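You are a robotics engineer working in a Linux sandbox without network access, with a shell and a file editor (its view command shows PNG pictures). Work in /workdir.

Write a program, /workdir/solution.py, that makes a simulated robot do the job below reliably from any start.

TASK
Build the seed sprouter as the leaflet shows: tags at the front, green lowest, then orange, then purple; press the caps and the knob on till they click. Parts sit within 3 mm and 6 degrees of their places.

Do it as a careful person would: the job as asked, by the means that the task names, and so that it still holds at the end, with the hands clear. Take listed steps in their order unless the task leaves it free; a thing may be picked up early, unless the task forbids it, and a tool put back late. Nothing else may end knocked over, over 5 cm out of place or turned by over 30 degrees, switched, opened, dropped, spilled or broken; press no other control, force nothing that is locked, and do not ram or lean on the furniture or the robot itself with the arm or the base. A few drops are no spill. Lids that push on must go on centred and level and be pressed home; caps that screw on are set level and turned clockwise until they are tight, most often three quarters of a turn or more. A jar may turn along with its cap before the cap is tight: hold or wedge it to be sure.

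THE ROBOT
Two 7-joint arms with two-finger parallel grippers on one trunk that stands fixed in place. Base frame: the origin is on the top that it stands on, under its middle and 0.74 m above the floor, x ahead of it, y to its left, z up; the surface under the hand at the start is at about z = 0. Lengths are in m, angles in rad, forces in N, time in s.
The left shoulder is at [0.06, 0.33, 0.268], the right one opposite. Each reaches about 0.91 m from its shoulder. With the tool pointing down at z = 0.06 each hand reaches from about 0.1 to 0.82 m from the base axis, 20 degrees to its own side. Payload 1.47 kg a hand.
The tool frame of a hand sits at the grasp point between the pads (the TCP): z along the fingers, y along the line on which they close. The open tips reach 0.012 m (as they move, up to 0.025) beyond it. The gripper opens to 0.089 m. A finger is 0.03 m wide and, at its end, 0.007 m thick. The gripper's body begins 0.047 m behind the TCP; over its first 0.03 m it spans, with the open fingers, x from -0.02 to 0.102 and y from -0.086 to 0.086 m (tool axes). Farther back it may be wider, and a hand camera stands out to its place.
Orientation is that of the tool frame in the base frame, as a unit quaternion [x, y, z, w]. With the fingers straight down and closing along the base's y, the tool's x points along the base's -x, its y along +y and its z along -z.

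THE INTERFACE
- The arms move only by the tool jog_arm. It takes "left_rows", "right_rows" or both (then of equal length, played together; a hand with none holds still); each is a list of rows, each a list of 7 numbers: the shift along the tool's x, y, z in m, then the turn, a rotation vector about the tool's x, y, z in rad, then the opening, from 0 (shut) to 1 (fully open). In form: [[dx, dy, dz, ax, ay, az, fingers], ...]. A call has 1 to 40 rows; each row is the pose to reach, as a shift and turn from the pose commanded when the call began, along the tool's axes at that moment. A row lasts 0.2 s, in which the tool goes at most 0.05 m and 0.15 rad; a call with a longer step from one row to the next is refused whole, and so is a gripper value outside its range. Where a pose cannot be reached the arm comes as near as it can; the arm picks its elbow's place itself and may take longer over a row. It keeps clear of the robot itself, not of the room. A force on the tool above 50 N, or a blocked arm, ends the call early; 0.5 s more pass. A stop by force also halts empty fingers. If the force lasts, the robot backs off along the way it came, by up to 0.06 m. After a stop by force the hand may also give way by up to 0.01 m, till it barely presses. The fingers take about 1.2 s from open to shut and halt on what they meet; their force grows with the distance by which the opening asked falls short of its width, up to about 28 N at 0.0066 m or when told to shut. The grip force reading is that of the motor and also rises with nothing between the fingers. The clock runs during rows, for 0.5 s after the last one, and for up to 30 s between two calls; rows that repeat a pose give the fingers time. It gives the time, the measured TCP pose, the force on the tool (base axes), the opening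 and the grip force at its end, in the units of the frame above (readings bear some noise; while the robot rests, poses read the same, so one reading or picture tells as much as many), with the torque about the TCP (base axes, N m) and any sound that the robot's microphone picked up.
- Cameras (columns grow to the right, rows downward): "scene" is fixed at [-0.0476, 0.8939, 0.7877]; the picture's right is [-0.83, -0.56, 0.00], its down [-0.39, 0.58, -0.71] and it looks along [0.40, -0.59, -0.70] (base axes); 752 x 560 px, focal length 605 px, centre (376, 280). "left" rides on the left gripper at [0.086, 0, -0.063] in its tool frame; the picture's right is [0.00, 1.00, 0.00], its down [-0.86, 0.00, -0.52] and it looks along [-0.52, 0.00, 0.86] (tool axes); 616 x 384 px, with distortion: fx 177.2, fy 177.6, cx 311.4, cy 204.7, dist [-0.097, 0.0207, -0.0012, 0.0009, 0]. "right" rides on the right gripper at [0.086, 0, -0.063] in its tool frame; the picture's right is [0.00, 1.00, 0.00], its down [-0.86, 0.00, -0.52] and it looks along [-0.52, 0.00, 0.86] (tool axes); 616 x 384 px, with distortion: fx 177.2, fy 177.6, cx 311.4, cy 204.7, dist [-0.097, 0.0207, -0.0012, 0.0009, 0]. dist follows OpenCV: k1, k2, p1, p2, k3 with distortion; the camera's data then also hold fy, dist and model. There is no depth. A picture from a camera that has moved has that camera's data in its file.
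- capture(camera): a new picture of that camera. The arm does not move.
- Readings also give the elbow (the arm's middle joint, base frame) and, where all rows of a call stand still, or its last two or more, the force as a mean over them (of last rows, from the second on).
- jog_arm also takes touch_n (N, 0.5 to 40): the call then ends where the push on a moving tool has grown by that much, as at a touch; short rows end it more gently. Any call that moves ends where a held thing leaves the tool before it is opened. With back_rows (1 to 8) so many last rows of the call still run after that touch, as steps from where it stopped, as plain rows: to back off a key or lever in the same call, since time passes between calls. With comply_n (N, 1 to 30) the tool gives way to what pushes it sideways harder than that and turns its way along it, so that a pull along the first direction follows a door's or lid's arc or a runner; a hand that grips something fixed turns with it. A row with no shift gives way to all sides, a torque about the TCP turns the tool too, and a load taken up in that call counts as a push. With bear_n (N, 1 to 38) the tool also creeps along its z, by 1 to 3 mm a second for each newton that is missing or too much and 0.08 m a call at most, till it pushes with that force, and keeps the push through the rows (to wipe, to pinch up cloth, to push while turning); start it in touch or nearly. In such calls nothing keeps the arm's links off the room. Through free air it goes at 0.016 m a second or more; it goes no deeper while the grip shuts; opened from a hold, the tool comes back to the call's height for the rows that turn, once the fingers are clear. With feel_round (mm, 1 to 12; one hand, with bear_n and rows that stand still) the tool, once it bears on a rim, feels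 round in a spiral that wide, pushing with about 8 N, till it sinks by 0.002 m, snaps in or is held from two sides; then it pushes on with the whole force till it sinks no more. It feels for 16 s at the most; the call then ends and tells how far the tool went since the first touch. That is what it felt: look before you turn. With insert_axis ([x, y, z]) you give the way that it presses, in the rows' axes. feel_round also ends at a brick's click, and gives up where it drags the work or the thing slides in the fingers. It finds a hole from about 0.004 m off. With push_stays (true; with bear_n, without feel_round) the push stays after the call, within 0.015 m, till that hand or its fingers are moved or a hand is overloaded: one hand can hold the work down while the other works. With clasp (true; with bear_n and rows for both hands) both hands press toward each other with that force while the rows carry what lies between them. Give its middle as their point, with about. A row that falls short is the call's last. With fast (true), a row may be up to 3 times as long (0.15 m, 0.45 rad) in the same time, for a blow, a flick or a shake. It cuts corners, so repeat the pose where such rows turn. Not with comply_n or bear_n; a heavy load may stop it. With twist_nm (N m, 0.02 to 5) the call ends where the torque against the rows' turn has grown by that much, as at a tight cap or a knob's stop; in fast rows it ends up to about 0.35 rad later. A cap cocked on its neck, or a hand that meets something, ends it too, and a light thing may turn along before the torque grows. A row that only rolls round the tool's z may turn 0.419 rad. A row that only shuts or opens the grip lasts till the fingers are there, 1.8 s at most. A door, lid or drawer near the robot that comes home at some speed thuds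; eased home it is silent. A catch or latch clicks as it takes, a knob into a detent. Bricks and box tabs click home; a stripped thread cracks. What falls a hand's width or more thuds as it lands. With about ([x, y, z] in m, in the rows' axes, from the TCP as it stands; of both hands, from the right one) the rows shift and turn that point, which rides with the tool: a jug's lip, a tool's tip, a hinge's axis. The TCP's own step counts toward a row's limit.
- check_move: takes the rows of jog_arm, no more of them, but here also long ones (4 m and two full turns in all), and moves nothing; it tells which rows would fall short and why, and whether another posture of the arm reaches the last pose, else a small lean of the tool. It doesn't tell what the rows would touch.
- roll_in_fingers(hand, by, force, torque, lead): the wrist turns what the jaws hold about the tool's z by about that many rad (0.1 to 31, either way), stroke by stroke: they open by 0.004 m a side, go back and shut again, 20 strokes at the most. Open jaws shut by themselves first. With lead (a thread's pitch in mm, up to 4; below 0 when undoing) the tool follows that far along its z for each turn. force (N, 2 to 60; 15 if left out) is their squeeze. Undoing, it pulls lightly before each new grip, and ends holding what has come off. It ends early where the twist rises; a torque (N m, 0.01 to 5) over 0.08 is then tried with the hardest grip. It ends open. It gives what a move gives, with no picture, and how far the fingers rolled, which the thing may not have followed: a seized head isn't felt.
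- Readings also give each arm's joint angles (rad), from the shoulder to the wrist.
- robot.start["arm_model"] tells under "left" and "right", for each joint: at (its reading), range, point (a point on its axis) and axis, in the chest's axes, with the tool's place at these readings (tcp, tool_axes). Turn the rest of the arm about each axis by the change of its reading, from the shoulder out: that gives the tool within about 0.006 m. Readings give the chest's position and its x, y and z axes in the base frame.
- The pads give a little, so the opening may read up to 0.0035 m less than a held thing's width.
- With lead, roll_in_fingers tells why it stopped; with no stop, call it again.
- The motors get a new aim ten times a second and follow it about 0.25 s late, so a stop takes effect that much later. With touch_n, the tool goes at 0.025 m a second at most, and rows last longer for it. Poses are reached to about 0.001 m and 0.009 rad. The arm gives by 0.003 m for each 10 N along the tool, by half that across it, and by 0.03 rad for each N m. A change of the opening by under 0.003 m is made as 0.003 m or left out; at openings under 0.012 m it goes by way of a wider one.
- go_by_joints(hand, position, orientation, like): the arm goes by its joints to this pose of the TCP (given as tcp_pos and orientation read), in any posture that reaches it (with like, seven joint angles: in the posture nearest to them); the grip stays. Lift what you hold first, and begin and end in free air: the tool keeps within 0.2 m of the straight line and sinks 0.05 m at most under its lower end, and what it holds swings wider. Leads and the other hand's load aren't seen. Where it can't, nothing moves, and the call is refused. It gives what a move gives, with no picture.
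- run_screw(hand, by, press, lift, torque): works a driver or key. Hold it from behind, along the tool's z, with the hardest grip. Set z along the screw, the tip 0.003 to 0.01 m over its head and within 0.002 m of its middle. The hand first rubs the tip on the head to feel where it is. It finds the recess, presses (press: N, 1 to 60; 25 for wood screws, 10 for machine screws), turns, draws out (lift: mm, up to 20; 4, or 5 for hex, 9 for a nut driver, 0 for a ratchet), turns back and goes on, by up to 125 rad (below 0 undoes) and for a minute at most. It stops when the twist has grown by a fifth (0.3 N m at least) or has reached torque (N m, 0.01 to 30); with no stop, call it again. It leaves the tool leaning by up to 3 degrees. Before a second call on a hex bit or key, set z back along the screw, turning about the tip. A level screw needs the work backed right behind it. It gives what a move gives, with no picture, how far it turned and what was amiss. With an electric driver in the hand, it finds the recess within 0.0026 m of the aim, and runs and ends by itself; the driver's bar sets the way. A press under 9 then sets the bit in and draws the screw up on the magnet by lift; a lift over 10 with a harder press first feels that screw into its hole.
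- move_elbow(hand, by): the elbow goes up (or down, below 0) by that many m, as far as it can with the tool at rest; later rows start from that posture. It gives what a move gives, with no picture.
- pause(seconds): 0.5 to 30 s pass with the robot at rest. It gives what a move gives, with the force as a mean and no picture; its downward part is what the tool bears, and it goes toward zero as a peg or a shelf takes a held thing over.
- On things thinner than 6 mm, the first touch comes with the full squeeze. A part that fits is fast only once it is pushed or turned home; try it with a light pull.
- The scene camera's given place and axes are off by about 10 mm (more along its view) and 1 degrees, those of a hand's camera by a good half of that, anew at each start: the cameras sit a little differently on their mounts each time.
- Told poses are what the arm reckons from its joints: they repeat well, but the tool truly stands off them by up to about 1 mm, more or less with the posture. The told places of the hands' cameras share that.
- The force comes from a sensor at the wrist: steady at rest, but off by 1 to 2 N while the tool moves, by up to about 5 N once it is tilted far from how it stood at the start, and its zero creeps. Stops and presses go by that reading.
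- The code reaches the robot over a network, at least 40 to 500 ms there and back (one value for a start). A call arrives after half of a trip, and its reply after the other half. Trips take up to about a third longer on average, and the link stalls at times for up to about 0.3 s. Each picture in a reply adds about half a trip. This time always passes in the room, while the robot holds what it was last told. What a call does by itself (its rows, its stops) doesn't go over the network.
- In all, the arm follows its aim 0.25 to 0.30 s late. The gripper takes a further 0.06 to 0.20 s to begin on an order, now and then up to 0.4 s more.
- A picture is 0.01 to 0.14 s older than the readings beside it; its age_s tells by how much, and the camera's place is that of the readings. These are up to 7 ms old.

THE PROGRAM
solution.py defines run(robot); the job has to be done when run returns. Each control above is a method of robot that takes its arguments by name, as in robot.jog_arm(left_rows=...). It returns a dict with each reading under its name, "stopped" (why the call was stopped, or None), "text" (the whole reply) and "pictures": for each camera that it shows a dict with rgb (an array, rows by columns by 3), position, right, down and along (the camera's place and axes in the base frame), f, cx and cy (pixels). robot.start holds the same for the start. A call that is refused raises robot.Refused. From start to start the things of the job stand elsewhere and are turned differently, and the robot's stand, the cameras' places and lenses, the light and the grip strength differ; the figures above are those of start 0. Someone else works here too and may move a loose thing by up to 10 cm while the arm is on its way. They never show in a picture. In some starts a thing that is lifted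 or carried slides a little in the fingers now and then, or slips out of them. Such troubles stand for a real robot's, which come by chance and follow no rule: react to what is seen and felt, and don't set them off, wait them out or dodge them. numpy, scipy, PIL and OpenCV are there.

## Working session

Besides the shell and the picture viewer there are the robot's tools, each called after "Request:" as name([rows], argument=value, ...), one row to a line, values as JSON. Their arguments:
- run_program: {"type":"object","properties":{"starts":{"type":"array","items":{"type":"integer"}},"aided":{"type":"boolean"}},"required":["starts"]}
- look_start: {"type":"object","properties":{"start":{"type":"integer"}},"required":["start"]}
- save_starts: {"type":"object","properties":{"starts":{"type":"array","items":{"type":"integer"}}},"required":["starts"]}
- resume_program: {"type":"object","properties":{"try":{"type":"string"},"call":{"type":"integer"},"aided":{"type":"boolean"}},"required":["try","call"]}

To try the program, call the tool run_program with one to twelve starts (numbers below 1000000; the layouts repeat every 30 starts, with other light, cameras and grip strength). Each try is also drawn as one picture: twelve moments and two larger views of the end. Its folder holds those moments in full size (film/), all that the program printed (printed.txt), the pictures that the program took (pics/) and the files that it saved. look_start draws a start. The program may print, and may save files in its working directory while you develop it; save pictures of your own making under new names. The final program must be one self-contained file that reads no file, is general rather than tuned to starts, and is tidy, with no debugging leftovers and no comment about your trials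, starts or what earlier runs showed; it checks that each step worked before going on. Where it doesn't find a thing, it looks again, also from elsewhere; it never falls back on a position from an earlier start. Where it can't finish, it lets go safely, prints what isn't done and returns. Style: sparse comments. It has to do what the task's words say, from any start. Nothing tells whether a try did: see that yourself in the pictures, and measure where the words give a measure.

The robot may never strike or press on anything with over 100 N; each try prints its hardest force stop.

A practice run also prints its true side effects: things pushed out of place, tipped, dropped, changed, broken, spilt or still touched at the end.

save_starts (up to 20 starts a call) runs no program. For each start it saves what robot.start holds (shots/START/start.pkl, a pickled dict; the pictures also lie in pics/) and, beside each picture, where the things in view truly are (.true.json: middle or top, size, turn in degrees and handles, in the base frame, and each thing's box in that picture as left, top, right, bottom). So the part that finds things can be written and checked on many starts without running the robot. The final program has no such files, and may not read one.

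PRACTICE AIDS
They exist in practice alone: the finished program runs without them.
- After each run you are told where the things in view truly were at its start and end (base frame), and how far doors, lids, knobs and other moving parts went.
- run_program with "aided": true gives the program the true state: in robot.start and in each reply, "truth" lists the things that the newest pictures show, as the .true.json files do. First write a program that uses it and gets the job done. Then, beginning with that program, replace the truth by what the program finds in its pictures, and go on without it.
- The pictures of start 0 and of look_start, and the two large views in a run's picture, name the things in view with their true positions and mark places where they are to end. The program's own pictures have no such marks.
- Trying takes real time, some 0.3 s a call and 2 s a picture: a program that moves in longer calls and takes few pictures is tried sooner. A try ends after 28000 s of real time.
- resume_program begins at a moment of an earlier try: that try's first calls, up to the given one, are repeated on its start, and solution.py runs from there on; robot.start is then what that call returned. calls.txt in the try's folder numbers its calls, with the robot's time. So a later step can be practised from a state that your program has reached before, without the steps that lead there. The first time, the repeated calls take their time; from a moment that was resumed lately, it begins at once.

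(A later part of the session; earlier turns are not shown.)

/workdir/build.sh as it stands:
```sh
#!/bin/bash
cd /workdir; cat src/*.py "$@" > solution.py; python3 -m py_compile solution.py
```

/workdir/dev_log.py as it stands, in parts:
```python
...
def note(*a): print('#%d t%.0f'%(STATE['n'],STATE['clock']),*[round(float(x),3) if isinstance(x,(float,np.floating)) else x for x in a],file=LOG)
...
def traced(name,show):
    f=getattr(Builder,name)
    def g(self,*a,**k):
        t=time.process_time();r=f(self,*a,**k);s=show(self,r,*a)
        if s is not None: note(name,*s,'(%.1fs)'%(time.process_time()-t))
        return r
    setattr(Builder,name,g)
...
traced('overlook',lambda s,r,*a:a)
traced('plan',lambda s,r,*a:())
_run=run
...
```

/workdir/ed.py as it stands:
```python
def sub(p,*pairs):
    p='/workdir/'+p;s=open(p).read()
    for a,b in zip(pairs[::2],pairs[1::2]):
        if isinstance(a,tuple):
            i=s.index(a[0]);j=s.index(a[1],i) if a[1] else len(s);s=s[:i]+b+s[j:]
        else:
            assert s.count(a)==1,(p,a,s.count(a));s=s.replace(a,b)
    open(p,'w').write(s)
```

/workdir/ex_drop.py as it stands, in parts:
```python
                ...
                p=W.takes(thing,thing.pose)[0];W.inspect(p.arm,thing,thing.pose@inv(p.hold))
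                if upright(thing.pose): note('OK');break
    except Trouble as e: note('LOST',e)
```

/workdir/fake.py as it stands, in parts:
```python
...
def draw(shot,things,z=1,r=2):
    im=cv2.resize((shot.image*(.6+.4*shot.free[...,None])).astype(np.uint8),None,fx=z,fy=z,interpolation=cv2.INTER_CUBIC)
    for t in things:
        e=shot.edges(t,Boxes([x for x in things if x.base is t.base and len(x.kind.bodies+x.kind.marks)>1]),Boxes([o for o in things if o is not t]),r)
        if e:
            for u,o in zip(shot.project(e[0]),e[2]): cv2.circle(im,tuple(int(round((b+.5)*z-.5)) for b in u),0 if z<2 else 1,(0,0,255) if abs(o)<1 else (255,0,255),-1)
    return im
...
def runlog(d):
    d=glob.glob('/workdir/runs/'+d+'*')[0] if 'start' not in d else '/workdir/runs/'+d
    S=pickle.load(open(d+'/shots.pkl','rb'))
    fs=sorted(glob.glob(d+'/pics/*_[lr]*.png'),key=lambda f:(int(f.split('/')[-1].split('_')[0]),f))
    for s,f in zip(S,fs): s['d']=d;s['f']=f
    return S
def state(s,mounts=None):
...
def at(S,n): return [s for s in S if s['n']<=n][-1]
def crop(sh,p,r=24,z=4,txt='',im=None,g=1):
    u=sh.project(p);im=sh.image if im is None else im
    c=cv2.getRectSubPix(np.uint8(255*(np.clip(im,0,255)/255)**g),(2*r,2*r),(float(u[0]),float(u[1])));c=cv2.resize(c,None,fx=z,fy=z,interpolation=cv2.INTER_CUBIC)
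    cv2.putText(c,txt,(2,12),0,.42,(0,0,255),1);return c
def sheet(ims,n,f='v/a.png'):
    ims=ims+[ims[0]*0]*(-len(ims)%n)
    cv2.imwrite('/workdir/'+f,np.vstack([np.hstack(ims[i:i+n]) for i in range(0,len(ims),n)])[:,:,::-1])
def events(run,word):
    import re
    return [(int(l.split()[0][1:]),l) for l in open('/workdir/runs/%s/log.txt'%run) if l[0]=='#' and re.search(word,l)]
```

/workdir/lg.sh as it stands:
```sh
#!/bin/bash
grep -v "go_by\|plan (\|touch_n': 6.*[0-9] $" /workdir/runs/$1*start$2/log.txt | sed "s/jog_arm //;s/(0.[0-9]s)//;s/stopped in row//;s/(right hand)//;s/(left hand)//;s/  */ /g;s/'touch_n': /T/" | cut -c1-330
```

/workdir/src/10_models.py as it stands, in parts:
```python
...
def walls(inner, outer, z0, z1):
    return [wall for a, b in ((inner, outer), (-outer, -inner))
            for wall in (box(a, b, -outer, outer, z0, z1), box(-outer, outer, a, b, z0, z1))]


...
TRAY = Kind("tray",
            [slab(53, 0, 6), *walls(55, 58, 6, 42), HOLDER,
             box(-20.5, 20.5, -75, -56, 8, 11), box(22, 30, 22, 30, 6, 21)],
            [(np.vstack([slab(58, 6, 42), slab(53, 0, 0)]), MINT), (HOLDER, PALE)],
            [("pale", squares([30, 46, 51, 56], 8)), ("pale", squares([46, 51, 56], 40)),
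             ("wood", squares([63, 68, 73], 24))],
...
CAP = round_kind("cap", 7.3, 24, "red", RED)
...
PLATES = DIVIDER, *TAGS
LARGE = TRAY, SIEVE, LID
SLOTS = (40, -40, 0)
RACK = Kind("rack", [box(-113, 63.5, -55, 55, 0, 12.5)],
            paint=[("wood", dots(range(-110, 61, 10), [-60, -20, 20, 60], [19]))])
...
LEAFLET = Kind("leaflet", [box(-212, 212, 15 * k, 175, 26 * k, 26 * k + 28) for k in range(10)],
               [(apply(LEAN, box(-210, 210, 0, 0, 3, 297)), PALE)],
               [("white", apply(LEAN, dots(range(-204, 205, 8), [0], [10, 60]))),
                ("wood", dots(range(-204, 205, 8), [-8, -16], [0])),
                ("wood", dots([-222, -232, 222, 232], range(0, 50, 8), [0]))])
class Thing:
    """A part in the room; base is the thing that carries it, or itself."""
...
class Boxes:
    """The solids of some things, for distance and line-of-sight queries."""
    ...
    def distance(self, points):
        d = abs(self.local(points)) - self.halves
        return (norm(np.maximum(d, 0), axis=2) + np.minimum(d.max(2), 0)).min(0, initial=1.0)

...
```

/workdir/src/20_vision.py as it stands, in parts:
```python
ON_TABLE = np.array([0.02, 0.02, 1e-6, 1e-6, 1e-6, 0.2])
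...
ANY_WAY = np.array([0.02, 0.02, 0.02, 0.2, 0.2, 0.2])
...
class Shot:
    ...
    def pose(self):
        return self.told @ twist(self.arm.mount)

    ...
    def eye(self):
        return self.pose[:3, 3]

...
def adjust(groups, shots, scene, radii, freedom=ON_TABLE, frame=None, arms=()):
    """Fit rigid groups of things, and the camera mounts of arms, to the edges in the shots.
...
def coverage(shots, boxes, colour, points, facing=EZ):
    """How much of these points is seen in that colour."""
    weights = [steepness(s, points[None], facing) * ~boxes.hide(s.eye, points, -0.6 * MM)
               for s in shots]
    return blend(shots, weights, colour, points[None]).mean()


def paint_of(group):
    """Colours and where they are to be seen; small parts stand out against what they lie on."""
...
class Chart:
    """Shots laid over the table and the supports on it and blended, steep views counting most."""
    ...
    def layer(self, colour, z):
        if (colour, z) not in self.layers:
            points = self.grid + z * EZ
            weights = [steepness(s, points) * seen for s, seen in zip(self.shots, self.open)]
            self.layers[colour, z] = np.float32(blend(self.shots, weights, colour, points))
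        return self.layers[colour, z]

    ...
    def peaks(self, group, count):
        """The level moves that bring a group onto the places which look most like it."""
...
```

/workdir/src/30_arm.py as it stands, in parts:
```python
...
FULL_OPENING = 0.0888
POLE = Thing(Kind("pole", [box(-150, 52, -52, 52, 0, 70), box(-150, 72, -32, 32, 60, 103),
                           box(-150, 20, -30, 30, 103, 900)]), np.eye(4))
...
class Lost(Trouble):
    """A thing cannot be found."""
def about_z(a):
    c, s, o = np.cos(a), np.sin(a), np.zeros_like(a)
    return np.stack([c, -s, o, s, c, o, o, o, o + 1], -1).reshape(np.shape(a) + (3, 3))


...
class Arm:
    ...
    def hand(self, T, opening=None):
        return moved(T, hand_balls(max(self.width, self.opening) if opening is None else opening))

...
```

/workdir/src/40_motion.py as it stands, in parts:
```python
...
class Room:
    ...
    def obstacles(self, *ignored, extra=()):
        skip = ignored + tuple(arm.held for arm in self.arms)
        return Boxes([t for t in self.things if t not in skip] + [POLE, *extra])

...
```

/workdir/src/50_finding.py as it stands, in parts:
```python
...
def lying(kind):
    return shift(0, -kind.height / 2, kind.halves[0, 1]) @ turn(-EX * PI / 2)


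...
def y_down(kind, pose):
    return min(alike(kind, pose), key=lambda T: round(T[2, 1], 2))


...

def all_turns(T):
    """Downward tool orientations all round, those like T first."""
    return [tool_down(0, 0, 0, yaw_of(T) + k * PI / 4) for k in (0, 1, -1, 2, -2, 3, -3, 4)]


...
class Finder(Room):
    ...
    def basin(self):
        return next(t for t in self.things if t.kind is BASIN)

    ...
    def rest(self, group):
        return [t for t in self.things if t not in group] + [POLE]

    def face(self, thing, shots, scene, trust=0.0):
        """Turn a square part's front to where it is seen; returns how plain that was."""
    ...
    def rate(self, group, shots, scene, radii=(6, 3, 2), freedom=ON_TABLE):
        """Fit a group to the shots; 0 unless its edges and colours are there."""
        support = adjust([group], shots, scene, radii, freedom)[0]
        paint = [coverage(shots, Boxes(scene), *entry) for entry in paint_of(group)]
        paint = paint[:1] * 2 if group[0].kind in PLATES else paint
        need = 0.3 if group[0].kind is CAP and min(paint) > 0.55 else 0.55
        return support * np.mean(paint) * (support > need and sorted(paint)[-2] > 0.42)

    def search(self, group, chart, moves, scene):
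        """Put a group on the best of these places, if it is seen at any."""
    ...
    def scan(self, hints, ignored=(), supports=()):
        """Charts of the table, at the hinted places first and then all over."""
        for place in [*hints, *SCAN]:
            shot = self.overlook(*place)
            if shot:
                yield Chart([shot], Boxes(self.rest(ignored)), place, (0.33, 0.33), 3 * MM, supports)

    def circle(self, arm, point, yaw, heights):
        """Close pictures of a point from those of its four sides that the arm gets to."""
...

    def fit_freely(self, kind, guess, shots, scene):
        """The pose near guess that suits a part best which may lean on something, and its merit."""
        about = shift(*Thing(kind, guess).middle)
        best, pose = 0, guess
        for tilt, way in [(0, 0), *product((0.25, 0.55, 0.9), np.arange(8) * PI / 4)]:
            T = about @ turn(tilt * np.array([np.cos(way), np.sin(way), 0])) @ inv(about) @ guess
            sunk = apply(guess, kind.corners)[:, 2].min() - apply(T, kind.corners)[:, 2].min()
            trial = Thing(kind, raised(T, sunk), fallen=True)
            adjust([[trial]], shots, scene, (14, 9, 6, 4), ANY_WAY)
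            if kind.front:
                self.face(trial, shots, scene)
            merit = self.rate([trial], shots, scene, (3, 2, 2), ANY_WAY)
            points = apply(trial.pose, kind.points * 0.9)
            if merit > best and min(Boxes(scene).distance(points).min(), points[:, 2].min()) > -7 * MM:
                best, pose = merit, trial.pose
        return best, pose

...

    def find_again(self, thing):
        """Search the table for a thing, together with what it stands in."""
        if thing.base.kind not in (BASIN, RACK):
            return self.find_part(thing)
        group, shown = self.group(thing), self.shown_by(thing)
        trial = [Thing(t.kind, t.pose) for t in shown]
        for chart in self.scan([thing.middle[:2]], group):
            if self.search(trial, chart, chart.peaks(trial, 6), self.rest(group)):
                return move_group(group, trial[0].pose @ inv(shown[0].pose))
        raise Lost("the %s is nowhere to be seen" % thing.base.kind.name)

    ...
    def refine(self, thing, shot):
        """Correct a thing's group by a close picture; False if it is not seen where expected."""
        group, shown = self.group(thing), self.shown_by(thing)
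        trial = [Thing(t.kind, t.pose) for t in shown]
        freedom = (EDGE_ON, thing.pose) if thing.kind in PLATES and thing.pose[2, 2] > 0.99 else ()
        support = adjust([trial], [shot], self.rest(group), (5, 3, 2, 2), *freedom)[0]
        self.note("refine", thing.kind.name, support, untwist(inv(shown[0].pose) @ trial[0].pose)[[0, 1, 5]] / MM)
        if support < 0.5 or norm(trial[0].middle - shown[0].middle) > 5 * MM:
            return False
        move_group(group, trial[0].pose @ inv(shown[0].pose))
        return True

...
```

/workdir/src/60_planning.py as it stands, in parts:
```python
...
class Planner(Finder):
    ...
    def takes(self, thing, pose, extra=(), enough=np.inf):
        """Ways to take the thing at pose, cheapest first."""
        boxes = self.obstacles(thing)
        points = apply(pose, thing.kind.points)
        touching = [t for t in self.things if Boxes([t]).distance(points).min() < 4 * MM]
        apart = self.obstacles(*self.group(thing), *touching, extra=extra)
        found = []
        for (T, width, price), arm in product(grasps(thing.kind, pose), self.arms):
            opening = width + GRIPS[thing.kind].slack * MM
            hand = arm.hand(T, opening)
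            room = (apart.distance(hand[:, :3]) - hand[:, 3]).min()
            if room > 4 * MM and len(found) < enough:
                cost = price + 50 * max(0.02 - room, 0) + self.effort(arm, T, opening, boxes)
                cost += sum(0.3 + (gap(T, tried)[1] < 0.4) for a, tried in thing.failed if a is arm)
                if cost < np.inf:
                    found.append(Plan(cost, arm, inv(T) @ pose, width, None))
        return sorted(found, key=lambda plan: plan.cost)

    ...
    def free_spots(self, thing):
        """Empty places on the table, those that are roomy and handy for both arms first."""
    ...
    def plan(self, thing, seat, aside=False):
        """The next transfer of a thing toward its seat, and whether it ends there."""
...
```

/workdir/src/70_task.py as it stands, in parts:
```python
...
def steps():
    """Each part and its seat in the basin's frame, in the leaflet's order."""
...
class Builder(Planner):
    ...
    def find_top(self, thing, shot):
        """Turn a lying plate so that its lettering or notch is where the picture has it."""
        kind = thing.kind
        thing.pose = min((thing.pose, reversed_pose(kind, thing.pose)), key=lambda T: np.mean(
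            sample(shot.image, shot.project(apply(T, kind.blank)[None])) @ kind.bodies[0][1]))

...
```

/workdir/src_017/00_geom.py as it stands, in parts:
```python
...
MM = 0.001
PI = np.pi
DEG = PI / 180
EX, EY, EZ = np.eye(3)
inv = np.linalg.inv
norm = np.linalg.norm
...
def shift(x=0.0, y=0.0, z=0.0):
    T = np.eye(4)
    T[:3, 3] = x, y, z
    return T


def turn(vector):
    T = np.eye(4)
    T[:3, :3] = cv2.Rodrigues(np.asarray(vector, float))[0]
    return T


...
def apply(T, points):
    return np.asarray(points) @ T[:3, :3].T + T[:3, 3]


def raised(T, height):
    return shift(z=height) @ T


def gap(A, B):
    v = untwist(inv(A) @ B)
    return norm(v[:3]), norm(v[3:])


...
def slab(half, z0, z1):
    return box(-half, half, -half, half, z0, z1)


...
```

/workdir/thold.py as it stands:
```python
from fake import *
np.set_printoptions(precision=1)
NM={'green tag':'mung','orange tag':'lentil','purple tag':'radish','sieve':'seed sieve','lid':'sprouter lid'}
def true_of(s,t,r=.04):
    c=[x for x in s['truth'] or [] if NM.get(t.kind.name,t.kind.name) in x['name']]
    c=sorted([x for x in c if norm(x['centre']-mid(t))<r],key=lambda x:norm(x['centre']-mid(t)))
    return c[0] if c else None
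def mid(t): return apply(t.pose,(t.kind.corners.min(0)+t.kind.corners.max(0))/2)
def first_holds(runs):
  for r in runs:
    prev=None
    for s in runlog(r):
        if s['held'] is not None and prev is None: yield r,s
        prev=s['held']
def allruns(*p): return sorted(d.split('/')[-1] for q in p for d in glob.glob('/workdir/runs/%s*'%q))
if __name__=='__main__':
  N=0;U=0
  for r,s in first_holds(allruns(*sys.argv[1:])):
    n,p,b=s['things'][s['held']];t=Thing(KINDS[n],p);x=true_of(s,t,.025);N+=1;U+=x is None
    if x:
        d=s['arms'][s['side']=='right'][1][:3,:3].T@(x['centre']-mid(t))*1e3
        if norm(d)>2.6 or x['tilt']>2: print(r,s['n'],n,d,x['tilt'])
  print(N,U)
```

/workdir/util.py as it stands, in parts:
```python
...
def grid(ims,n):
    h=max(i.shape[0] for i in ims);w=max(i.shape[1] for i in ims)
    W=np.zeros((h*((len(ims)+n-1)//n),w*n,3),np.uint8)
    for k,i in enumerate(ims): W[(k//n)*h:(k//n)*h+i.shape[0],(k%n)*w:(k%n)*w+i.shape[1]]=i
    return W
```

View /workdir/runs/020_start11/film.png

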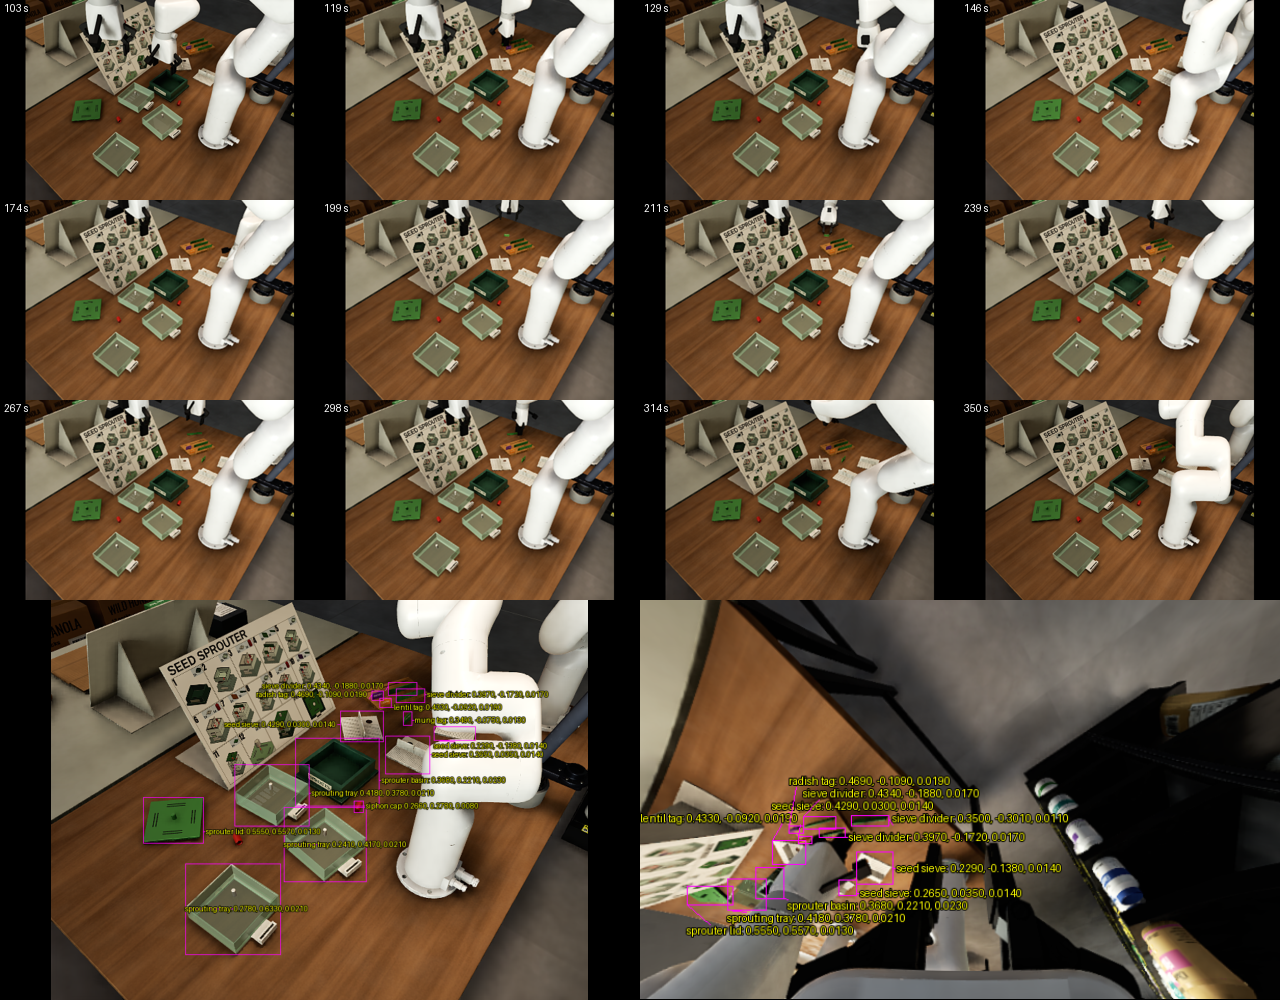

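```bash
cd /workdir && python3 - <<'E'
from ed import sub
sub('dev_log.py',"traced('plan'","""NM={'green tag':'mung','orange tag':'lentil','purple tag':'radish','sieve':'seed sieve','lid':'sprouter lid'}
def true_of(t):
    m=apply(t.pose,(t.kind.corners.min(0)+t.kind.corners.max(0))/2)
    c=sorted([x for x in STATE['truth'] or [] if NM.get(t.kind.name,t.kind.name) in x['name']],key=lambda x:norm(x['centre']-m))
    return ((m*1000).round(),'tilt %.0f'%(np.arccos(np.clip(t.pose[2,2],-1,1))/DEG))+(('err',((m-c[0]['centre'])*1000).round(),'true tilt',c[0]['tilt']) if c else ())
traced('find_part',lambda s,r,t:true_of(t))
traced('plan'""")
sub('ex_drop.py',"note('OK')","note('OK',*true_of(thing))")
E
./build.sh dev_log.py dev_resume.py
echo "dict(run='017_start11',call=41,shot=43,code='/workdir/ex_drop.py',tries=4,drops=[('orange tag',('rack',-87,-25),50),('divider',('rack',0,20),50),('cap',('basin',10,10),90),('purple tag',('tray',-10,10),90),('sieve',('sieve',50,40),90),('sieve',('basin',70,30),90),('tray',('tray',70,30),90),('lid',('basin',-60,-30),90)])" > resume.txt
cat > lg2.sh <<'E'
#!/bin/bash
./lg.sh $1 $2 | grep -v "overlook\|TOUCH\|{T\|seen 0\| down \|refine .* 0.[6-9]\|rate .* 0.[5-9]\|FELL\|thud$" | sed 's/ t[0-9]* / /;s/\.0,/,/g;s/\.0\]/]/g' | cut -c1-${3:-200}
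E
chmod +x lg2.sh
```

```text
(no output)
```

Request:
resume_program(try="017_start11", call=41, aided=true)

```text
start 11: the program ran to its end; ended at 1221 s after 476 calls; force stops 0; side effects: none; picture: runs/021_start11/film.png
truly, at the start (base frame, m): sprouter basin middle [0.368, 0.221, 0.023], turned 178.0 degrees; sprouting tray middle [0.241, 0.417, 0.021], turned -98.0 degrees; seed sieve middle [0.265, 0.035, 0.014], turned -90.0 degrees; sieve divider middle [0.397, -0.172, 0.017], turned -114.0 degrees; mung tag middle [0.506, -0.125, 0.019], turned -114.0 degrees; sprouting tray middle [0.418, 0.378, 0.021], turned -86.0 degrees; seed sieve middle [0.429, 0.03, 0.014], turned -137.0 degrees; sieve divider middle [0.434, -0.188, 0.017], turned -114.0 degrees; lentil tag middle [0.433, -0.092, 0.019], turned -114.0 degrees; seed sieve middle [0.229, -0.138, 0.014], turned -74.0 degrees; sieve divider middle [0.47, -0.205, 0.017], turned -114.0 degrees; radish tag middle [0.469, -0.109, 0.019], turned -114.0 degrees; sprouting tray middle [0.278, 0.633, 0.021], turned -87.0 degrees; sprouter lid middle [0.555, 0.557, 0.013], turned -45.0 degrees; siphon cap middle [0.266, 0.278, 0.008], turned 107.0 degrees; siphon cap middle [0.113, 0.018, 0.008], turned -177.0 degrees
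truly, at the end (base frame, m): sprouter basin middle [0.368, 0.221, 0.023], turned 178.0 degrees; sprouting tray middle [0.241, 0.417, 0.021], turned -98.0 degrees; seed sieve middle [0.25, 0.172, 0.036], turned 22.0 degrees; sieve divider middle [0.397, -0.172, 0.017], turned -114.0 degrees; mung tag middle [0.505, -0.125, 0.019], turned -114.0 degrees; sprouting tray middle [0.287, 0.345, 0.064], turned 139.0 degrees; seed sieve middle [0.429, 0.03, 0.014], turned -137.0 degrees; sieve divider middle [0.432, -0.188, 0.017], turned -114.0 degrees; lentil tag middle [0.4, -0.071, 0.002], turned 44.0 degrees; seed sieve middle [0.228, 0.049, 0.014], turned -90.0 degrees; sieve divider middle [0.458, -0.195, 0.015], turned -100.0 degrees; radish tag middle [0.264, 0.319, 0.05], turned -112.0 degrees; sprouting tray middle [0.278, 0.633, 0.021], turned -87.0 degrees; sprouter lid middle [0.55, 0.575, 0.013], turned 90.0 degrees; siphon cap middle [0.266, 0.278, 0.008], turned 107.0 degrees; siphon cap middle [0.082, -0.037, 0.007], turned 6.0 degrees
```

```bash
cd /workdir && ./lg2.sh 021 11
```

```text
#52 DROP orange tag ('rack', -87, -25)
#54 looks (0.41, [423, -89, 14]) (0.39, [414, -86, 13]) (0.27, [450, -230, 25]) (0.21, [477, -209, 25])
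#62 EXAMINE 4 0.0 0.616 [429.16 -89.93 0.29 0.08]
#62 find_part [417. -85. 1.] tilt 86 err [11. -5. -1.] true tilt 90 (3.2s)
#62 plan orange tag right 1.54 False [ 0.35 -0.07 0. ]
#64 seen 26.348 3.117
#64 TROUBLE no way to take the orange tag
#64 TROUBLE no way to take the orange tag
#64 TROUBLE no way to take the orange tag
#75 DROP divider ('rack', 0, 20)
#77 looks (0.81, [459, -196, 14]) (0.41, [465, -196, 23]) (0.2, [465, -145, 14]) (0.17, [471, -205, 17])
#85 EXAMINE 4 0.963 0.964 [ 470.01 -197.36 13.87 -0.01]
#85 find_part [ 459. -195. 14.] tilt 90 err [ 0. -0. -1.] true tilt 90 (4.5s)
#85 plan divider right 0.161 False [0.36 0. 0.22]
#87 seen 22.091 3.14
#87 plan divider right 0.163 False [0.36 0. 0.22]
#93 TROUBLE the fingers met something above the divider
#95 plan divider left 0.538 False [0.36 0. 0.22]
#103 TROUBLE the fingers met something above the divider
#108 looks (0.82, [459, -195, 14]) (0.43, [396, -174, 23]) (0.4, [462, -201, 23]) (0.16, [471, -205, 17])
#116 EXAMINE 4 0.964 0.957 [ 469.41 -197.19 13.47 0.02]
#116 find_part [ 459. -195. 14.] tilt 90 err [ 1. -0. -1.] true tilt 90 (4.0s)
#116 plan divider right 0.459 False [0.36 0. 0.22]
#118 seen 21.991 3.14
#121 rate cap 0.388 [114.23 18.8 7.3 ] 
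#123 refine cap 0.483 [-0.25 0. 0. ]
#123 DEV the cap is not where it was
#125 rate cap 0.419 [114.62 19.13 7.3 ] 
#127 refine cap 0.483 [-0.21 0. 0. ]
#127 DEV the cap is not where it was
#129 rate cap 0.385 [114.89 19.48 7.3 ] 
#131 refine cap 0.414 [ 1.19 0. -0. ]
#131 DEV the cap is not where it was
#131 DROP cap ('basin', 10, 10)
#135 mouth 0.069 False 0.149
#135 plan cap right 1.206 False [ 0.57 -0.24 0.01]
#138 rate cap 0.39 [114.03 19.3 7.3 ] 
#138 seen 1.33 0.022
#140 refine cap 0.567 [-1.04 0. 0. ]
#143 TROUBLE the fingers missed the cap
#145 plan cap left 1.606 False [ 0.31 -0.08 0.01]
#150 rate cap 0.0 [114.78 18.72 7.3 ] 
#152 looks (0.81, [82, -35, 7]) (0.46, [85, -35, 12]) (0.28, [265, 274, 12]) (0.2, [265, 277, 7])
#154 EXAMINE 1 0.798 0.842 [ 77.95 -49.18 -0.13 0.09]
#154 find_part [ 81. -37. 7.] tilt 90 err [-1. -0. 0.] true tilt 88 (1.4s)
#156 seen 80.78 1.504
#156 TROUBLE no clear way for the left arm
#156 TROUBLE no clear way for the left arm
#160 refine purple tag 0.585 [-0. 0.5 15.23]
#167 DROP purple tag ('tray', -10, 10)
#169 looks (0.65, [457, 386, 8]) (0.54, [457, 389, 19]) (0.13, [451, 371, 19]) (0.11, [472, 401, 19])
#177 EXAMINE 4 0.0 0.496 [463.13 377.32 6.77 -0.34]
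#177 find_part [458. 388. 2.] tilt 110 err [-0. 0. -4.] true tilt 90 (3.4s)
#177 TROUBLE no way to take the purple tag
#177 TROUBLE no way to take the purple tag
#177 TROUBLE no way to take the purple tag
#177 TROUBLE no way to take the purple tag
#189 DROP sieve ('sieve', 50, 40)
#191 looks (0.58, [394, -42, 14]) (0.5, [427, 30, 14]) (0.07, [415, -111, 14]) (0.02, [355, 21, 14])
#199 EXAMINE 4 0.0 0.794 [396.47 -41.5 9.02 0.99]
#199 find_part [395. -41. 23.] tilt 8 err [ 1. -0. -0.] true tilt 8 (4.4s)
#199 plan sieve right 0.085 False [0.23 0.05 0. ]
#218 OK [224. 51. 14.] tilt 0 err [-0. -0. 0.] true tilt 0
#229 DROP sieve ('basin', 70, 30)
#231 looks (0.68, [428, 32, 14]) (0.3, [248, 179, 14]) (0.09, [74, 326, 14]) (0.03, [221, -88, 14])
#239 EXAMINE 4 0.0 0.915 [428.45 30.35 0.29 1. ]
#239 find_part [428. 30. 14.] tilt 0 err [-1. 0. 0.] true tilt 0 (2.8s)
#239 plan sieve left 0.001 False [0.23 0.05 0. ]
#241 rate sieve 0.0 [428.46 30.43 14.29] 
#243 looks (0.87, [428, 30, 14]) (0.11, [239, 186, 14]) (0.04, [377, -21, 14]) (0.01, [209, -69, 14])
#251 EXAMINE 4 0.0 0.895 [428.49 30.06 0.06 1. ]
#251 find_part [428. 30. 14.] tilt 0 err [-1. -0. 0.] true tilt 0 (3.4s)
#253 rate sieve 0.0 [428.48 29.97 14.06] 
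#255 looks (0.78, [230, -138, 14]) (0.15, [239, 186, 14]) (0.04, [374, -21, 14]) (0.01, [299, -117, 14])
#263 EXAMINE 4 0.0 0.852 [ 229.07 -137.6 -0.04 1. ]
#263 find_part [ 229. -137. 14.] tilt 0 err [ 0. 1. -0.] true tilt 0 (3.1s)
#268 rate sieve 0.0 [ 229.07 -137.48 13.96] 
#273 looks (0.85, [229, -137, 14]) (0.44, [427, 31, 14]) (0.09, [67, -314, 14]) (0.04, [160, -158, 14])
#283 EXAMINE 4 0.0 0.836 [ 229.17 -137.5 0.01 1. ]
#283 find_part [ 229. -137. 14.] tilt 0 err [0. 1. 0.] true tilt 0 (4.8s)
#285 rate sieve 0.0 [ 229.22 -137.43 14.01] 
#289 looks (0.87, [229, -137, 14]) (0.45, [427, 31, 14]) (0.12, [64, -314, 14]) (0.1, [271, 136, 14])
#299 EXAMINE 4 0.0 0.802 [ 229.28 -137.97 0.04 1. ]
#299 find_part [ 229. -138. 14.] tilt 1 err [ 0. -0. 0.] true tilt 0 (4.1s)
#299 TROUBLE the sieve cannot be made out
#299 plan sieve right 0.766 False [0.23 0.05 0. ]
#303 rate sieve 0.0 [ 229.42 -138.01 14.04] 
#305 looks (0.81, [229, -138, 14]) (0.36, [427, 30, 14]) (0.13, [67, -318, 14]) (0.09, [265, 138, 14])
#315 EXAMINE 4 0.0 0.826 [ 229.23 -138.06 -0.11 1. ]
#315 find_part [ 229. -138. 14.] tilt 1 err [ 0. -0. -0.] true tilt 0 (4.4s)
#319 rate sieve 0.0 [ 229.36 -138.02 13.89] 
#321 looks (0.85, [229, -138, 14]) (0.17, [427, 30, 14]) (0.12, [70, -315, 14]) (0.08, [271, 135, 14])
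#331 EXAMINE 4 0.0 0.827 [ 229.13 -137.87 0.28 1. ]
#331 find_part [ 229. -138. 14.] tilt 0 err [0. 0. 0.] true tilt 0 (4.3s)
#337 rate sieve 0.0 [ 229.08 -137.85 14.28] 
#339 looks (0.82, [229, -138, 14]) (0.72, [427, 30, 14]) (0.09, [373, -18, 14]) (0.07, [67, -318, 14])
#350 EXAMINE 4 0.0 0.869 [ 229.13 -137.24 -0.16 1. ]
#350 find_part [ 229. -137. 14.] tilt 0 err [ 0. 1. -0.] true tilt 0 (4.2s)
#355 rate sieve 0.0 [ 229.22 -137.2 13.84] 
#357 looks (0.84, [427, 31, 14]) (0.84, [229, -137, 14]) (0.08, [64, -314, 14]) (0.01, [208, -68, 14])
#366 EXAMINE 4 0.0 0.866 [427.95 30.4 0.02 1. ]
#366 find_part [428. 30. 14.] tilt 1 err [-1. 0. 0.] true tilt 0 (4.1s)
#366 TROUBLE the sieve cannot be made out
#368 looks (0.9, [428, 30, 14]) (0.49, [230, -138, 14]) (0.29, [254, 180, 14]) (0.08, [584, 45, 14])
#376 EXAMINE 4 0.0 0.868 [428.32 30.3 -0.17 1. ]
#376 find_part [428. 30. 14.] tilt 0 err [-1. 0. -0.] true tilt 0 (3.8s)
#376 plan sieve right 0.721 False [0.23 0.05 0. ]
#379 rate sieve 0.0 [428.31 30.26 13.83] 
#382 looks (0.69, [227, -138, 14]) (0.33, [428, 30, 14]) (0.2, [242, 171, 14]) (0.05, [377, -21, 14])
#391 EXAMINE 4 0.0 0.854 [ 229.08 -138.18 -0.1 1. ]
#391 find_part [ 229. -138. 14.] tilt 0 err [ 0. -0. -0.] true tilt 0 (3.4s)
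#395 rate sieve 0.0 [ 229.11 -138.24 13.9 ] 
#397 looks (0.84, [229, -135, 14]) (0.79, [427, 33, 14]) (0.13, [64, -315, 14]) (0.05, [367, -9, 14])
#407 EXAMINE 4 0.0 0.804 [ 229.34 -138.01 0.33 1. ]
#407 find_part [ 230. -138. 14.] tilt 1 err [ 1. -0. 0.] true tilt 0 (3.0s)
#412 face sieve 0.227 
#412 seen 260.533 1.092
#414 looks (0.83, [230, -138, 14]) (0.08, [275, 138, 14]) (0.07, [68, -321, 14]) (0.01, [161, -159, 14])
#424 EXAMINE 4 0.0 0.839 [ 229.04 -137.97 0.07 1. ]
#424 find_part [ 229. -138. 14.] tilt 0 err [ 0. -0. 0.] true tilt 0 (4.3s)
#424 plan sieve left 0.808 False [0.23 0.05 0. ]
#426 rate sieve 0.0 [ 229.09 -138.01 14.07] 
#430 looks (0.82, [229, -138, 14]) (0.09, [70, -315, 14]) (0.07, [478, 81, 14]) (0.02, [268, 138, 14])
#439 EXAMINE 4 0.0 0.838 [ 229. -137.81 0.34 1. ]
#439 find_part [ 229. -138. 14.] tilt 1 err [-0. 0. 0.] true tilt 0 (3.1s)
#441 face sieve 0.25 
#455 OK [227. 49. 14.] tilt 0 err [-1. 0. 0.] true tilt 0
#466 DROP tray ('tray', 70, 30)
#468 looks (0.26, [280, 331, 21]) (0.15, [253, 427, 21]) (0.13, [247, 163, 21]) (0.11, [292, 604, 21])
#478 EXAMINE 4 0.0 0.415 [277.87 335.6 45.24 1. ]
#478 find_part [287. 345. 66.] tilt 4 err [0. 0. 2.] true tilt 2 (4.1s)
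#478 TROUBLE no way to take the tray
#478 TROUBLE no way to take the tray
#478 TROUBLE no way to take the tray
#478 TROUBLE no way to take the tray
#490 DROP lid ('basin', -60, -30)
#492 looks (0.26, [477, 250, 12]) (0.14, [591, 118, 12]) (0.07, [561, 250, 12]) (0.02, [462, 331, 12])
#500 EXAMINE 4 0.0 0.64 [478.67 249.61 23.58 0.9 ]
#500 find_part [484. 250. 35.] tilt 26 err [ 0. -0. -0.] true tilt 26 (3.6s)
#500 plan lid left 0.16 False [0.55 0.58 0. ]
#517 OK [550. 575. 13.] tilt 0 err [-0. 0. -0.] true tilt 0
#517 end
```

```bash
cd /workdir && ./lg.sh 021 11 | grep "^#\(93\|103\|14[1-3]\) "; cat > t.py <<'E'
from thold import *
S=runlog('021_start11');ims=[]
for ns,p,r in (((56,58,60,62),(.41,-.08,.005),50),((79,81,83,91),(.459,-.195,.014),50),((171,173,175,177),(.458,.388,.006),50),((121,123,138,140),(.114,.018,.007),50),((233,235,237,239),(.25,.172,.03),100),((470,473,475,478),(.287,.345,.06),100)):
    for n in ns:
        s=at(S,n);W,sh=state(s);ims.append(crop(sh,np.array(p),r,100/r,str(s['n']),g=.75))
sheet(ims,8)
E
python3 t.py
```

```text
#93 t222 right {T6} pos [ 454.5 -222.5 44.8] F [0.1, -0.4, 0.9] w 0.035 8 : TOUCH
#93 t222 TROUBLE the fingers met something above the divider
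#103 t243 left {T6} pos [ 454.1 -222.4 44.1] F [0.4, 0.0, 1.1] w 0.035 8 : TOUCH
#103 t243 TROUBLE the fingers met something above the divider
#143 t324 TROUBLE the fingers missed the cap
```

View /workdir/v/a.png

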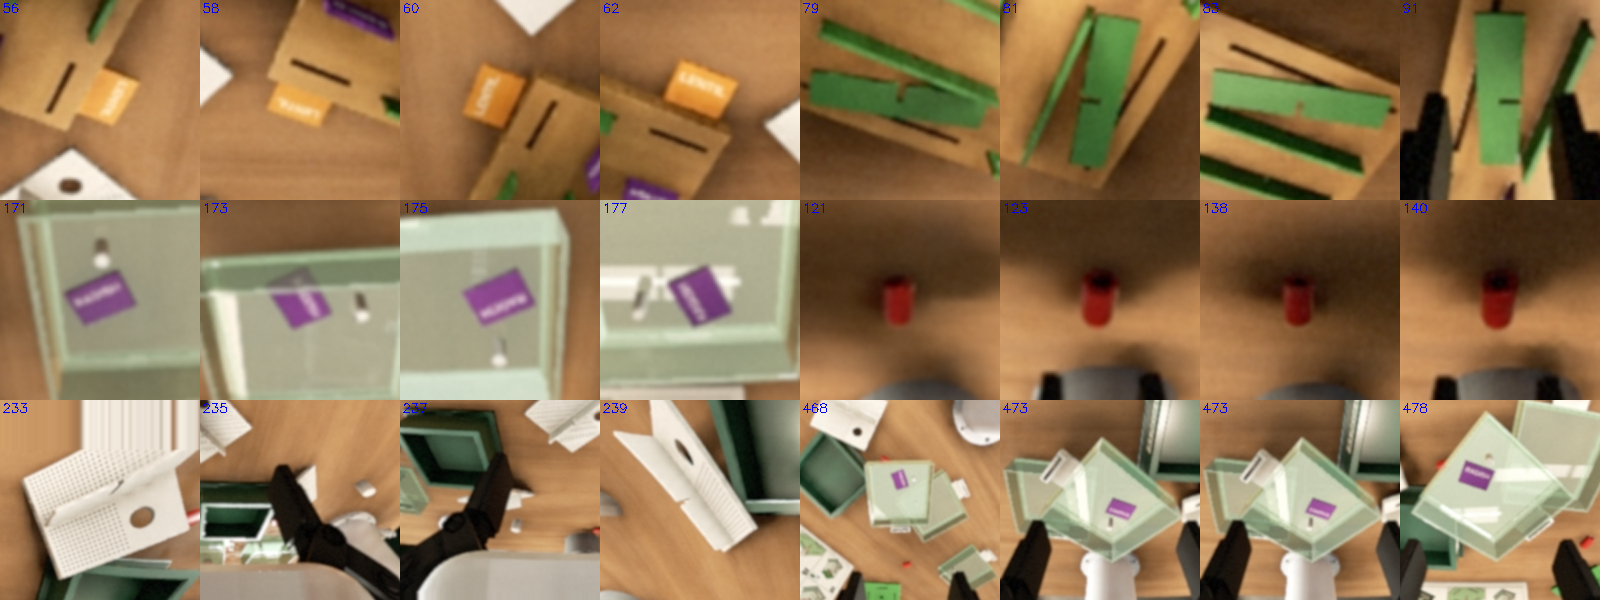

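```bash
cd /workdir && python3 - <<'E'
from ed import sub
sub('src/10_models.py','[slab(53, 0, 6), *walls(55, 58, 6, 42)','[slab(53, 0, 4), *walls(55, 58, 6, 42)','55, 0, 12.5)]','55, 0, 13)]')
sub('src/50_finding.py',
('    def fit_freely','    def find_again'),'''    def settle(self, kind, guess, shots, scene):
        """Fits of a part near guess, lying level or leaning on something, each with its merit."""
        about, boxes = shift(*Thing(kind, guess).middle), Boxes(scene)
        for tilt, way in [(None, 0), (0, 0), *product((0.3, 0.6, 0.95), np.arange(6) * PI / 3)]:
            T = about @ turn((tilt or 0) * about_z(way)[0]) @ inv(about) @ guess
            sunk = apply(guess, kind.corners)[:, 2].min() - apply(T, kind.corners)[:, 2].min()
            trial = Thing(kind, raised(T, sunk), fallen=True)
            freedom = ON_TABLE if tilt is None else ANY_WAY
            adjust([[trial]], shots, scene, (14, 9, 6, 4)[kind not in LARGE:], freedom)
            if kind.front:
                self.face(trial, shots, scene)
            merit = self.rate([trial], shots, scene, (3, 2, 2), freedom)
            points = apply(trial.pose, kind.points)
            if tilt is None:
                yield 1.12 * merit * (apart(trial, boxes) or gap(guess, trial.pose)[0] < 3 * MM), trial
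            elif min(boxes.distance(points).min(), points[:, 2].min()) > -4.5 * MM:
                yield merit * apart(trial, boxes), trial

    def likely_poses(self, thing, chart, count):
        """Where a chart suggests that a single part lies, the likeliest first."""
        kind, scene, found = thing.kind, self.rest([thing]), []
        shapes = [Thing(kind, T, fallen=True) for T in [np.eye(4), lying(kind)][:2 - (kind in LARGE)]]
        poses = [T @ shape.pose for shape in shapes for T in chart.peaks([shape], count)
                 if cv2.pointPolygonTest(self.table, tuple(T[:2, 3]), True) > -0.03]
        for T in thing.guesses + [T for T in poses if apart(Thing(kind, T), Boxes(scene))]:
            trial = Thing(kind, T, fallen=True)
            looks = np.prod([coverage(chart.shots, Boxes(scene), *p) for p in paint_of([trial])])
            found.append((looks * adjust([[trial]], chart.shots, scene, (4, 2, 2))[0], T))
        found.sort(key=lambda entry: -entry[0])
        self.note("looks", *[(round(float(v), 2), (Thing(kind, T).middle / MM).round().tolist()) for v, T in found[:3]])
        return [T for looks, T in found[:3] if looks > 0.06]

    def examine(self, thing, guess, supports):
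        """Check from several sides whether and how a part lies at about that pose."""
        kind, scene, middle = thing.kind, self.rest([thing]), Thing(thing.kind, guess).middle
        near, shots = 0.2 if kind in LARGE else 0.16, []
        for arm in sorted(self.arms, key=lambda arm: abs(norm(arm.shoulder - middle) - 0.48)):
            if len(shots) < 2:
                arm.opening = FULL_OPENING
                shots += self.circle(arm, middle, 0, (near, near + 0.05, near + 0.1))
        if not shots:
            return False
        chart = Chart(shots, Boxes(scene), middle, [kind.radius + 0.04] * 2, 1.5 * MM, supports)
        poses = self.likely_poses(thing, chart, 1)[:2]
        merit, trial = max((fit for T in [guess, *poses] for fit in self.settle(kind, T, shots, scene)),
                           key=lambda fit: fit[0])
        self.note("EXAMINE", len(shots), merit)
        if merit:
            thing.pose = y_down(kind, trial.pose)
        return merit > 0

    def find_part(self, thing):
        """Search for a single part, which may have toppled or come to lie on something."""
        supports = [t for t in self.things if thing.kind not in LARGE and t.kind is not LEAFLET]
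        self.note("FELL", thing.pose[:3, 3] / MM)
        thing.fallen, thing.astray, thing.checked = True, True, False
        thing.pose, seen = shift(*thing.middle[:2]), []
        for chart in self.scan([thing.middle[:2]], [thing], supports):
            for pose in self.likely_poses(thing, chart, 8):
                middle = Thing(thing.kind, pose).middle
                if all(norm(middle - point) > 0.02 for point in seen):
                    seen.append(middle)
                    if self.examine(thing, pose, supports):
                        thing.astray = False
                        return
        raise Lost("the %s is nowhere to be seen" % thing.kind.name)

''',
'def all_turns','''def apart(thing, boxes):
    """Whether the cores of a thing's solids lie outside the boxes."""
    return boxes.distance(apply(thing.pose, thing.kind.middles)).min() > 0


def all_turns''',
'if support < 0.5 or norm','if support < (0.3 if thing.kind is CAP else 0.5) or norm')
sub('src/60_planning.py','        apart = self.obstacles(*self','        around = self.obstacles(*self','room = (apart.distance','room = (around.distance',
'''                cost += sum(0.3''','''                beside = (boxes.distance(hand[:, :3] + 5 * MM * EZ) - hand[:, 3]).min()
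                cost += 400 * max(5 * MM - beside, 0)
                cost += sum(0.3''')
E
cat > texam.py <<'E'
from thold import *
import re
def cases(runs):
  for r in runs:
    S=runlog(r);name=None;guess=None
    for n,l in events(r,'DROP|EXAMINE|looks|left the fingers'):
        if 'DROP' in l: name=re.search('DROP (.*?) [N(]',l)[1]
        elif 'fingers' in l: name=re.search('the (.*?) left',l)[1]
        elif 'looks' in l:
            if not any(m==n for m,_ in events(r,'EXAMINE')): n0=n
        else: yield r,name,at(S,n0),[s for s in S if s['n']<=n][-int(l.split()[3]):]
def load(name,s0,ss):
    W,sh0=state(s0);shots=[state(s)[1] for s in ss];W.note=lambda *a:0
    t=min([t for t in W.things if t.kind.name==name],key=lambda t:gap(t.pose,np.eye(4))[1]);t.fallen=True
    sup=[x for x in W.things if t.kind not in LARGE and x.kind is not LEAFLET]
    return W,sh0,shots,t,sup
def solve(name,s0,ss):
    W,sh0,shots,t,sup=load(name,s0,ss);t0=time.time()
    P=W.likely_poses(t,Chart([sh0],Boxes(W.rest([t])),t.middle[:2],(.33,.33),3*MM,sup),8)
    W.circle=lambda *a:shots;out=[];W.note=lambda *a:out.append(a[-1])
    c=np.mean([s.eye for s in shots],0);k=np.argmin([norm((Thing(t.kind,T).middle-c)[:2]).round(1) for T in P]+[9])
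    ok=k<len(P) and W.examine(t,P[k],sup);x=true_of(ss[-1],t,.06)
    print(ss[-1]['n'],name,'cand',k,len(P),ok,np.round(out[-1:],2),'tilt %.0f'%(np.arccos(np.clip(t.pose[2,2],-1,1))/DEG),x and ((mid(t)-x['centre'])*1e3,x['tilt']),'%.0fs'%(time.time()-t0))
    return W,shots,t
if __name__=='__main__':
  for r,name,s0,ss in cases(allruns(sys.argv[1])):
    if sys.argv[2:] and str(ss[-1]['n']) not in sys.argv[2:]: continue
    W,shots,t=solve(name,s0,ss)
    if t.kind in PLATES: W.find_top(t,shots[-1])
    tk=W.takes(t,t.pose)
    try: p,last=W.plan(t,W.basin.pose@dict(steps())[t.kind],True);print('   takes',len(tk),'cost %.1f'%p.cost,p.arm.side,p.hold[:3,3]*1e3,p.goal[:3,3]*1e3)
    except Trouble as e: print('   takes',len(tk),e,len(W.free_spots(t)))
E
python3 texam.py 021 62 85 154 177 199 478 500
```

```text
62 orange tag cand 0 3 False [0.] tilt 0 (array([ 43.7, -17.5,  11. ]), 90) 3s
   takes 0 no way to take the orange tag 16
85 divider cand 0 3 True [1.1] tilt 90 (array([ 0.2, -0.5, -0.5]), 90) 4s
   takes 4 cost 0.4 right [-28.   11.   24.2] [360.   0. 220.]
154 cap cand 0 3 True [0.9] tilt 90 (array([-0.6, -0. ,  0.3]), 88) 2s
   takes 0 no way to take the cap 16
177 purple tag cand 0 3 True [1.] tilt 90 (array([-0.5,  0.4, -0.5]), 90) 3s
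   takes 0 no way to take the purple tag 16
199 sieve cand 0 1 True [0.8] tilt 8 (array([ 0.5, -0.3, -0.1]), 8) 4s
   takes 60 cost 0.1 right [ 0. -0. 35.] [225.  50.   0.]
478 tray cand 0 2 False [0.] tilt 0 (array([-10.1, -11.3, -43. ]), 2) 3s
   takes 18 no way to take the tray 0
500 lid cand 0 1 True [0.6] tilt 26 (array([ 0.2, -0.4, -0.2]), 26) 2s
   takes 23 cost 1.2 left [ 0. -0. 37.] [550. 575.   0.]
```

```bash
cd /workdir && cat > t.py <<'E'
from texam import *
ims=[]
for r,name,s0,ss in cases(['021_start11']):
    if ss[-1]['n'] not in (62,478): continue
    W,sh0,shots,t,sup=load(name,s0,ss);W.note=print
    P=W.likely_poses(t,Chart([sh0],Boxes(W.rest([t])),t.middle[:2],(.33,.33),3*MM,sup),8)
    scene=W.rest([t]);B=Boxes(scene)
    ch=Chart(shots,B,Thing(t.kind,P[0]).middle,[t.kind.radius+.04]*2,1.5*MM,sup)
    Q=W.likely_poses(t,ch,1)
    for T in [P[0]]+Q:
        for fr in (ON_TABLE,ANY_WAY):
            x=Thing(t.kind,raised(T,.04*(t.kind is TRAY)),True);adjust([[x]],shots,scene,(9,6,4),fr)
            if t.kind.front: W.face(x,shots,scene)
            s=adjust([[x]],shots,scene,(3,2,2),fr)[0]
            print(round(s,2),[round(float(coverage(shots,B,*e)),2) for e in paint_of([x])],x.middle*1e3,apart(x,B),B.distance(apply(x.pose,t.kind.points)).min().round(4))
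    for sh in shots: ims.append(crop(sh,x.middle,40 if t.kind is not TRAY else 100,4 if t.kind is not TRAY else 1.6,im=draw(sh,[x]+[o for o in scene if o is not POLE])))
    ims.append(cv2.resize(np.uint8(np.dstack([ch.layer(t.kind.paint[0][0],.002)*255]*2+[ch.grid[...,2]*1e4])),(320,320)))
print(W.table[:,0].round(2).tolist())
sheet(ims,5)
E
python3 t.py | sed 's/\(\.[0-9][0-9][0-9][0-9]\)[0-9]*/\1/g'
```

```text
looks (0.36, [414.0, -86.0, 13.0]) (0.35, [423.0, -89.0, 14.0]) (0.28, [474.0, -176.0, 26.0])
looks (0.1, [397.0, -66.0, 13.0]) (0.1, [445.0, -104.0, 14.0])
0.21 [0.88, 0.2] [410.8 -80.4  13. ] True 0.0056
0.47 [0.91, 0.23] [411.1 -82.2   1.2] True 0.0047
0.3 [0.71, 0.42] [401. -63.  13.] True 0.0161
0.34 [0.7, 0.45] [401.2 -63.   10.3] True 0.0162
0.45 [0.77, 0.33] [456.  -90.9  14.5] True -0.0
0.25 [0.76, 0.37] [455.7 -92.2  16.6] True -0.0005
looks (0.13, [247.0, 163.0, 21.0]) (0.06, [67.0, 328.0, 21.0]) (0.04, [277.0, 511.0, 21.0])
looks (0.05, [243.0, 162.0, 21.0])
0.13 [0.52, 0.59] [241.3 166.6  61. ] True 0.0
0.17 [0.55, 0.54] [242.3 166.3  56.8] True 0.0012
[[0.75, 0.6399], [0.7400, 0.8299], [-0.0199, 0.8399], [-0.0399, 0.8399], [-0.0799, 0.6800], [-0.0799, -0.4300], [0.7400, -0.4300], [0.75, -0.3700]]
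```

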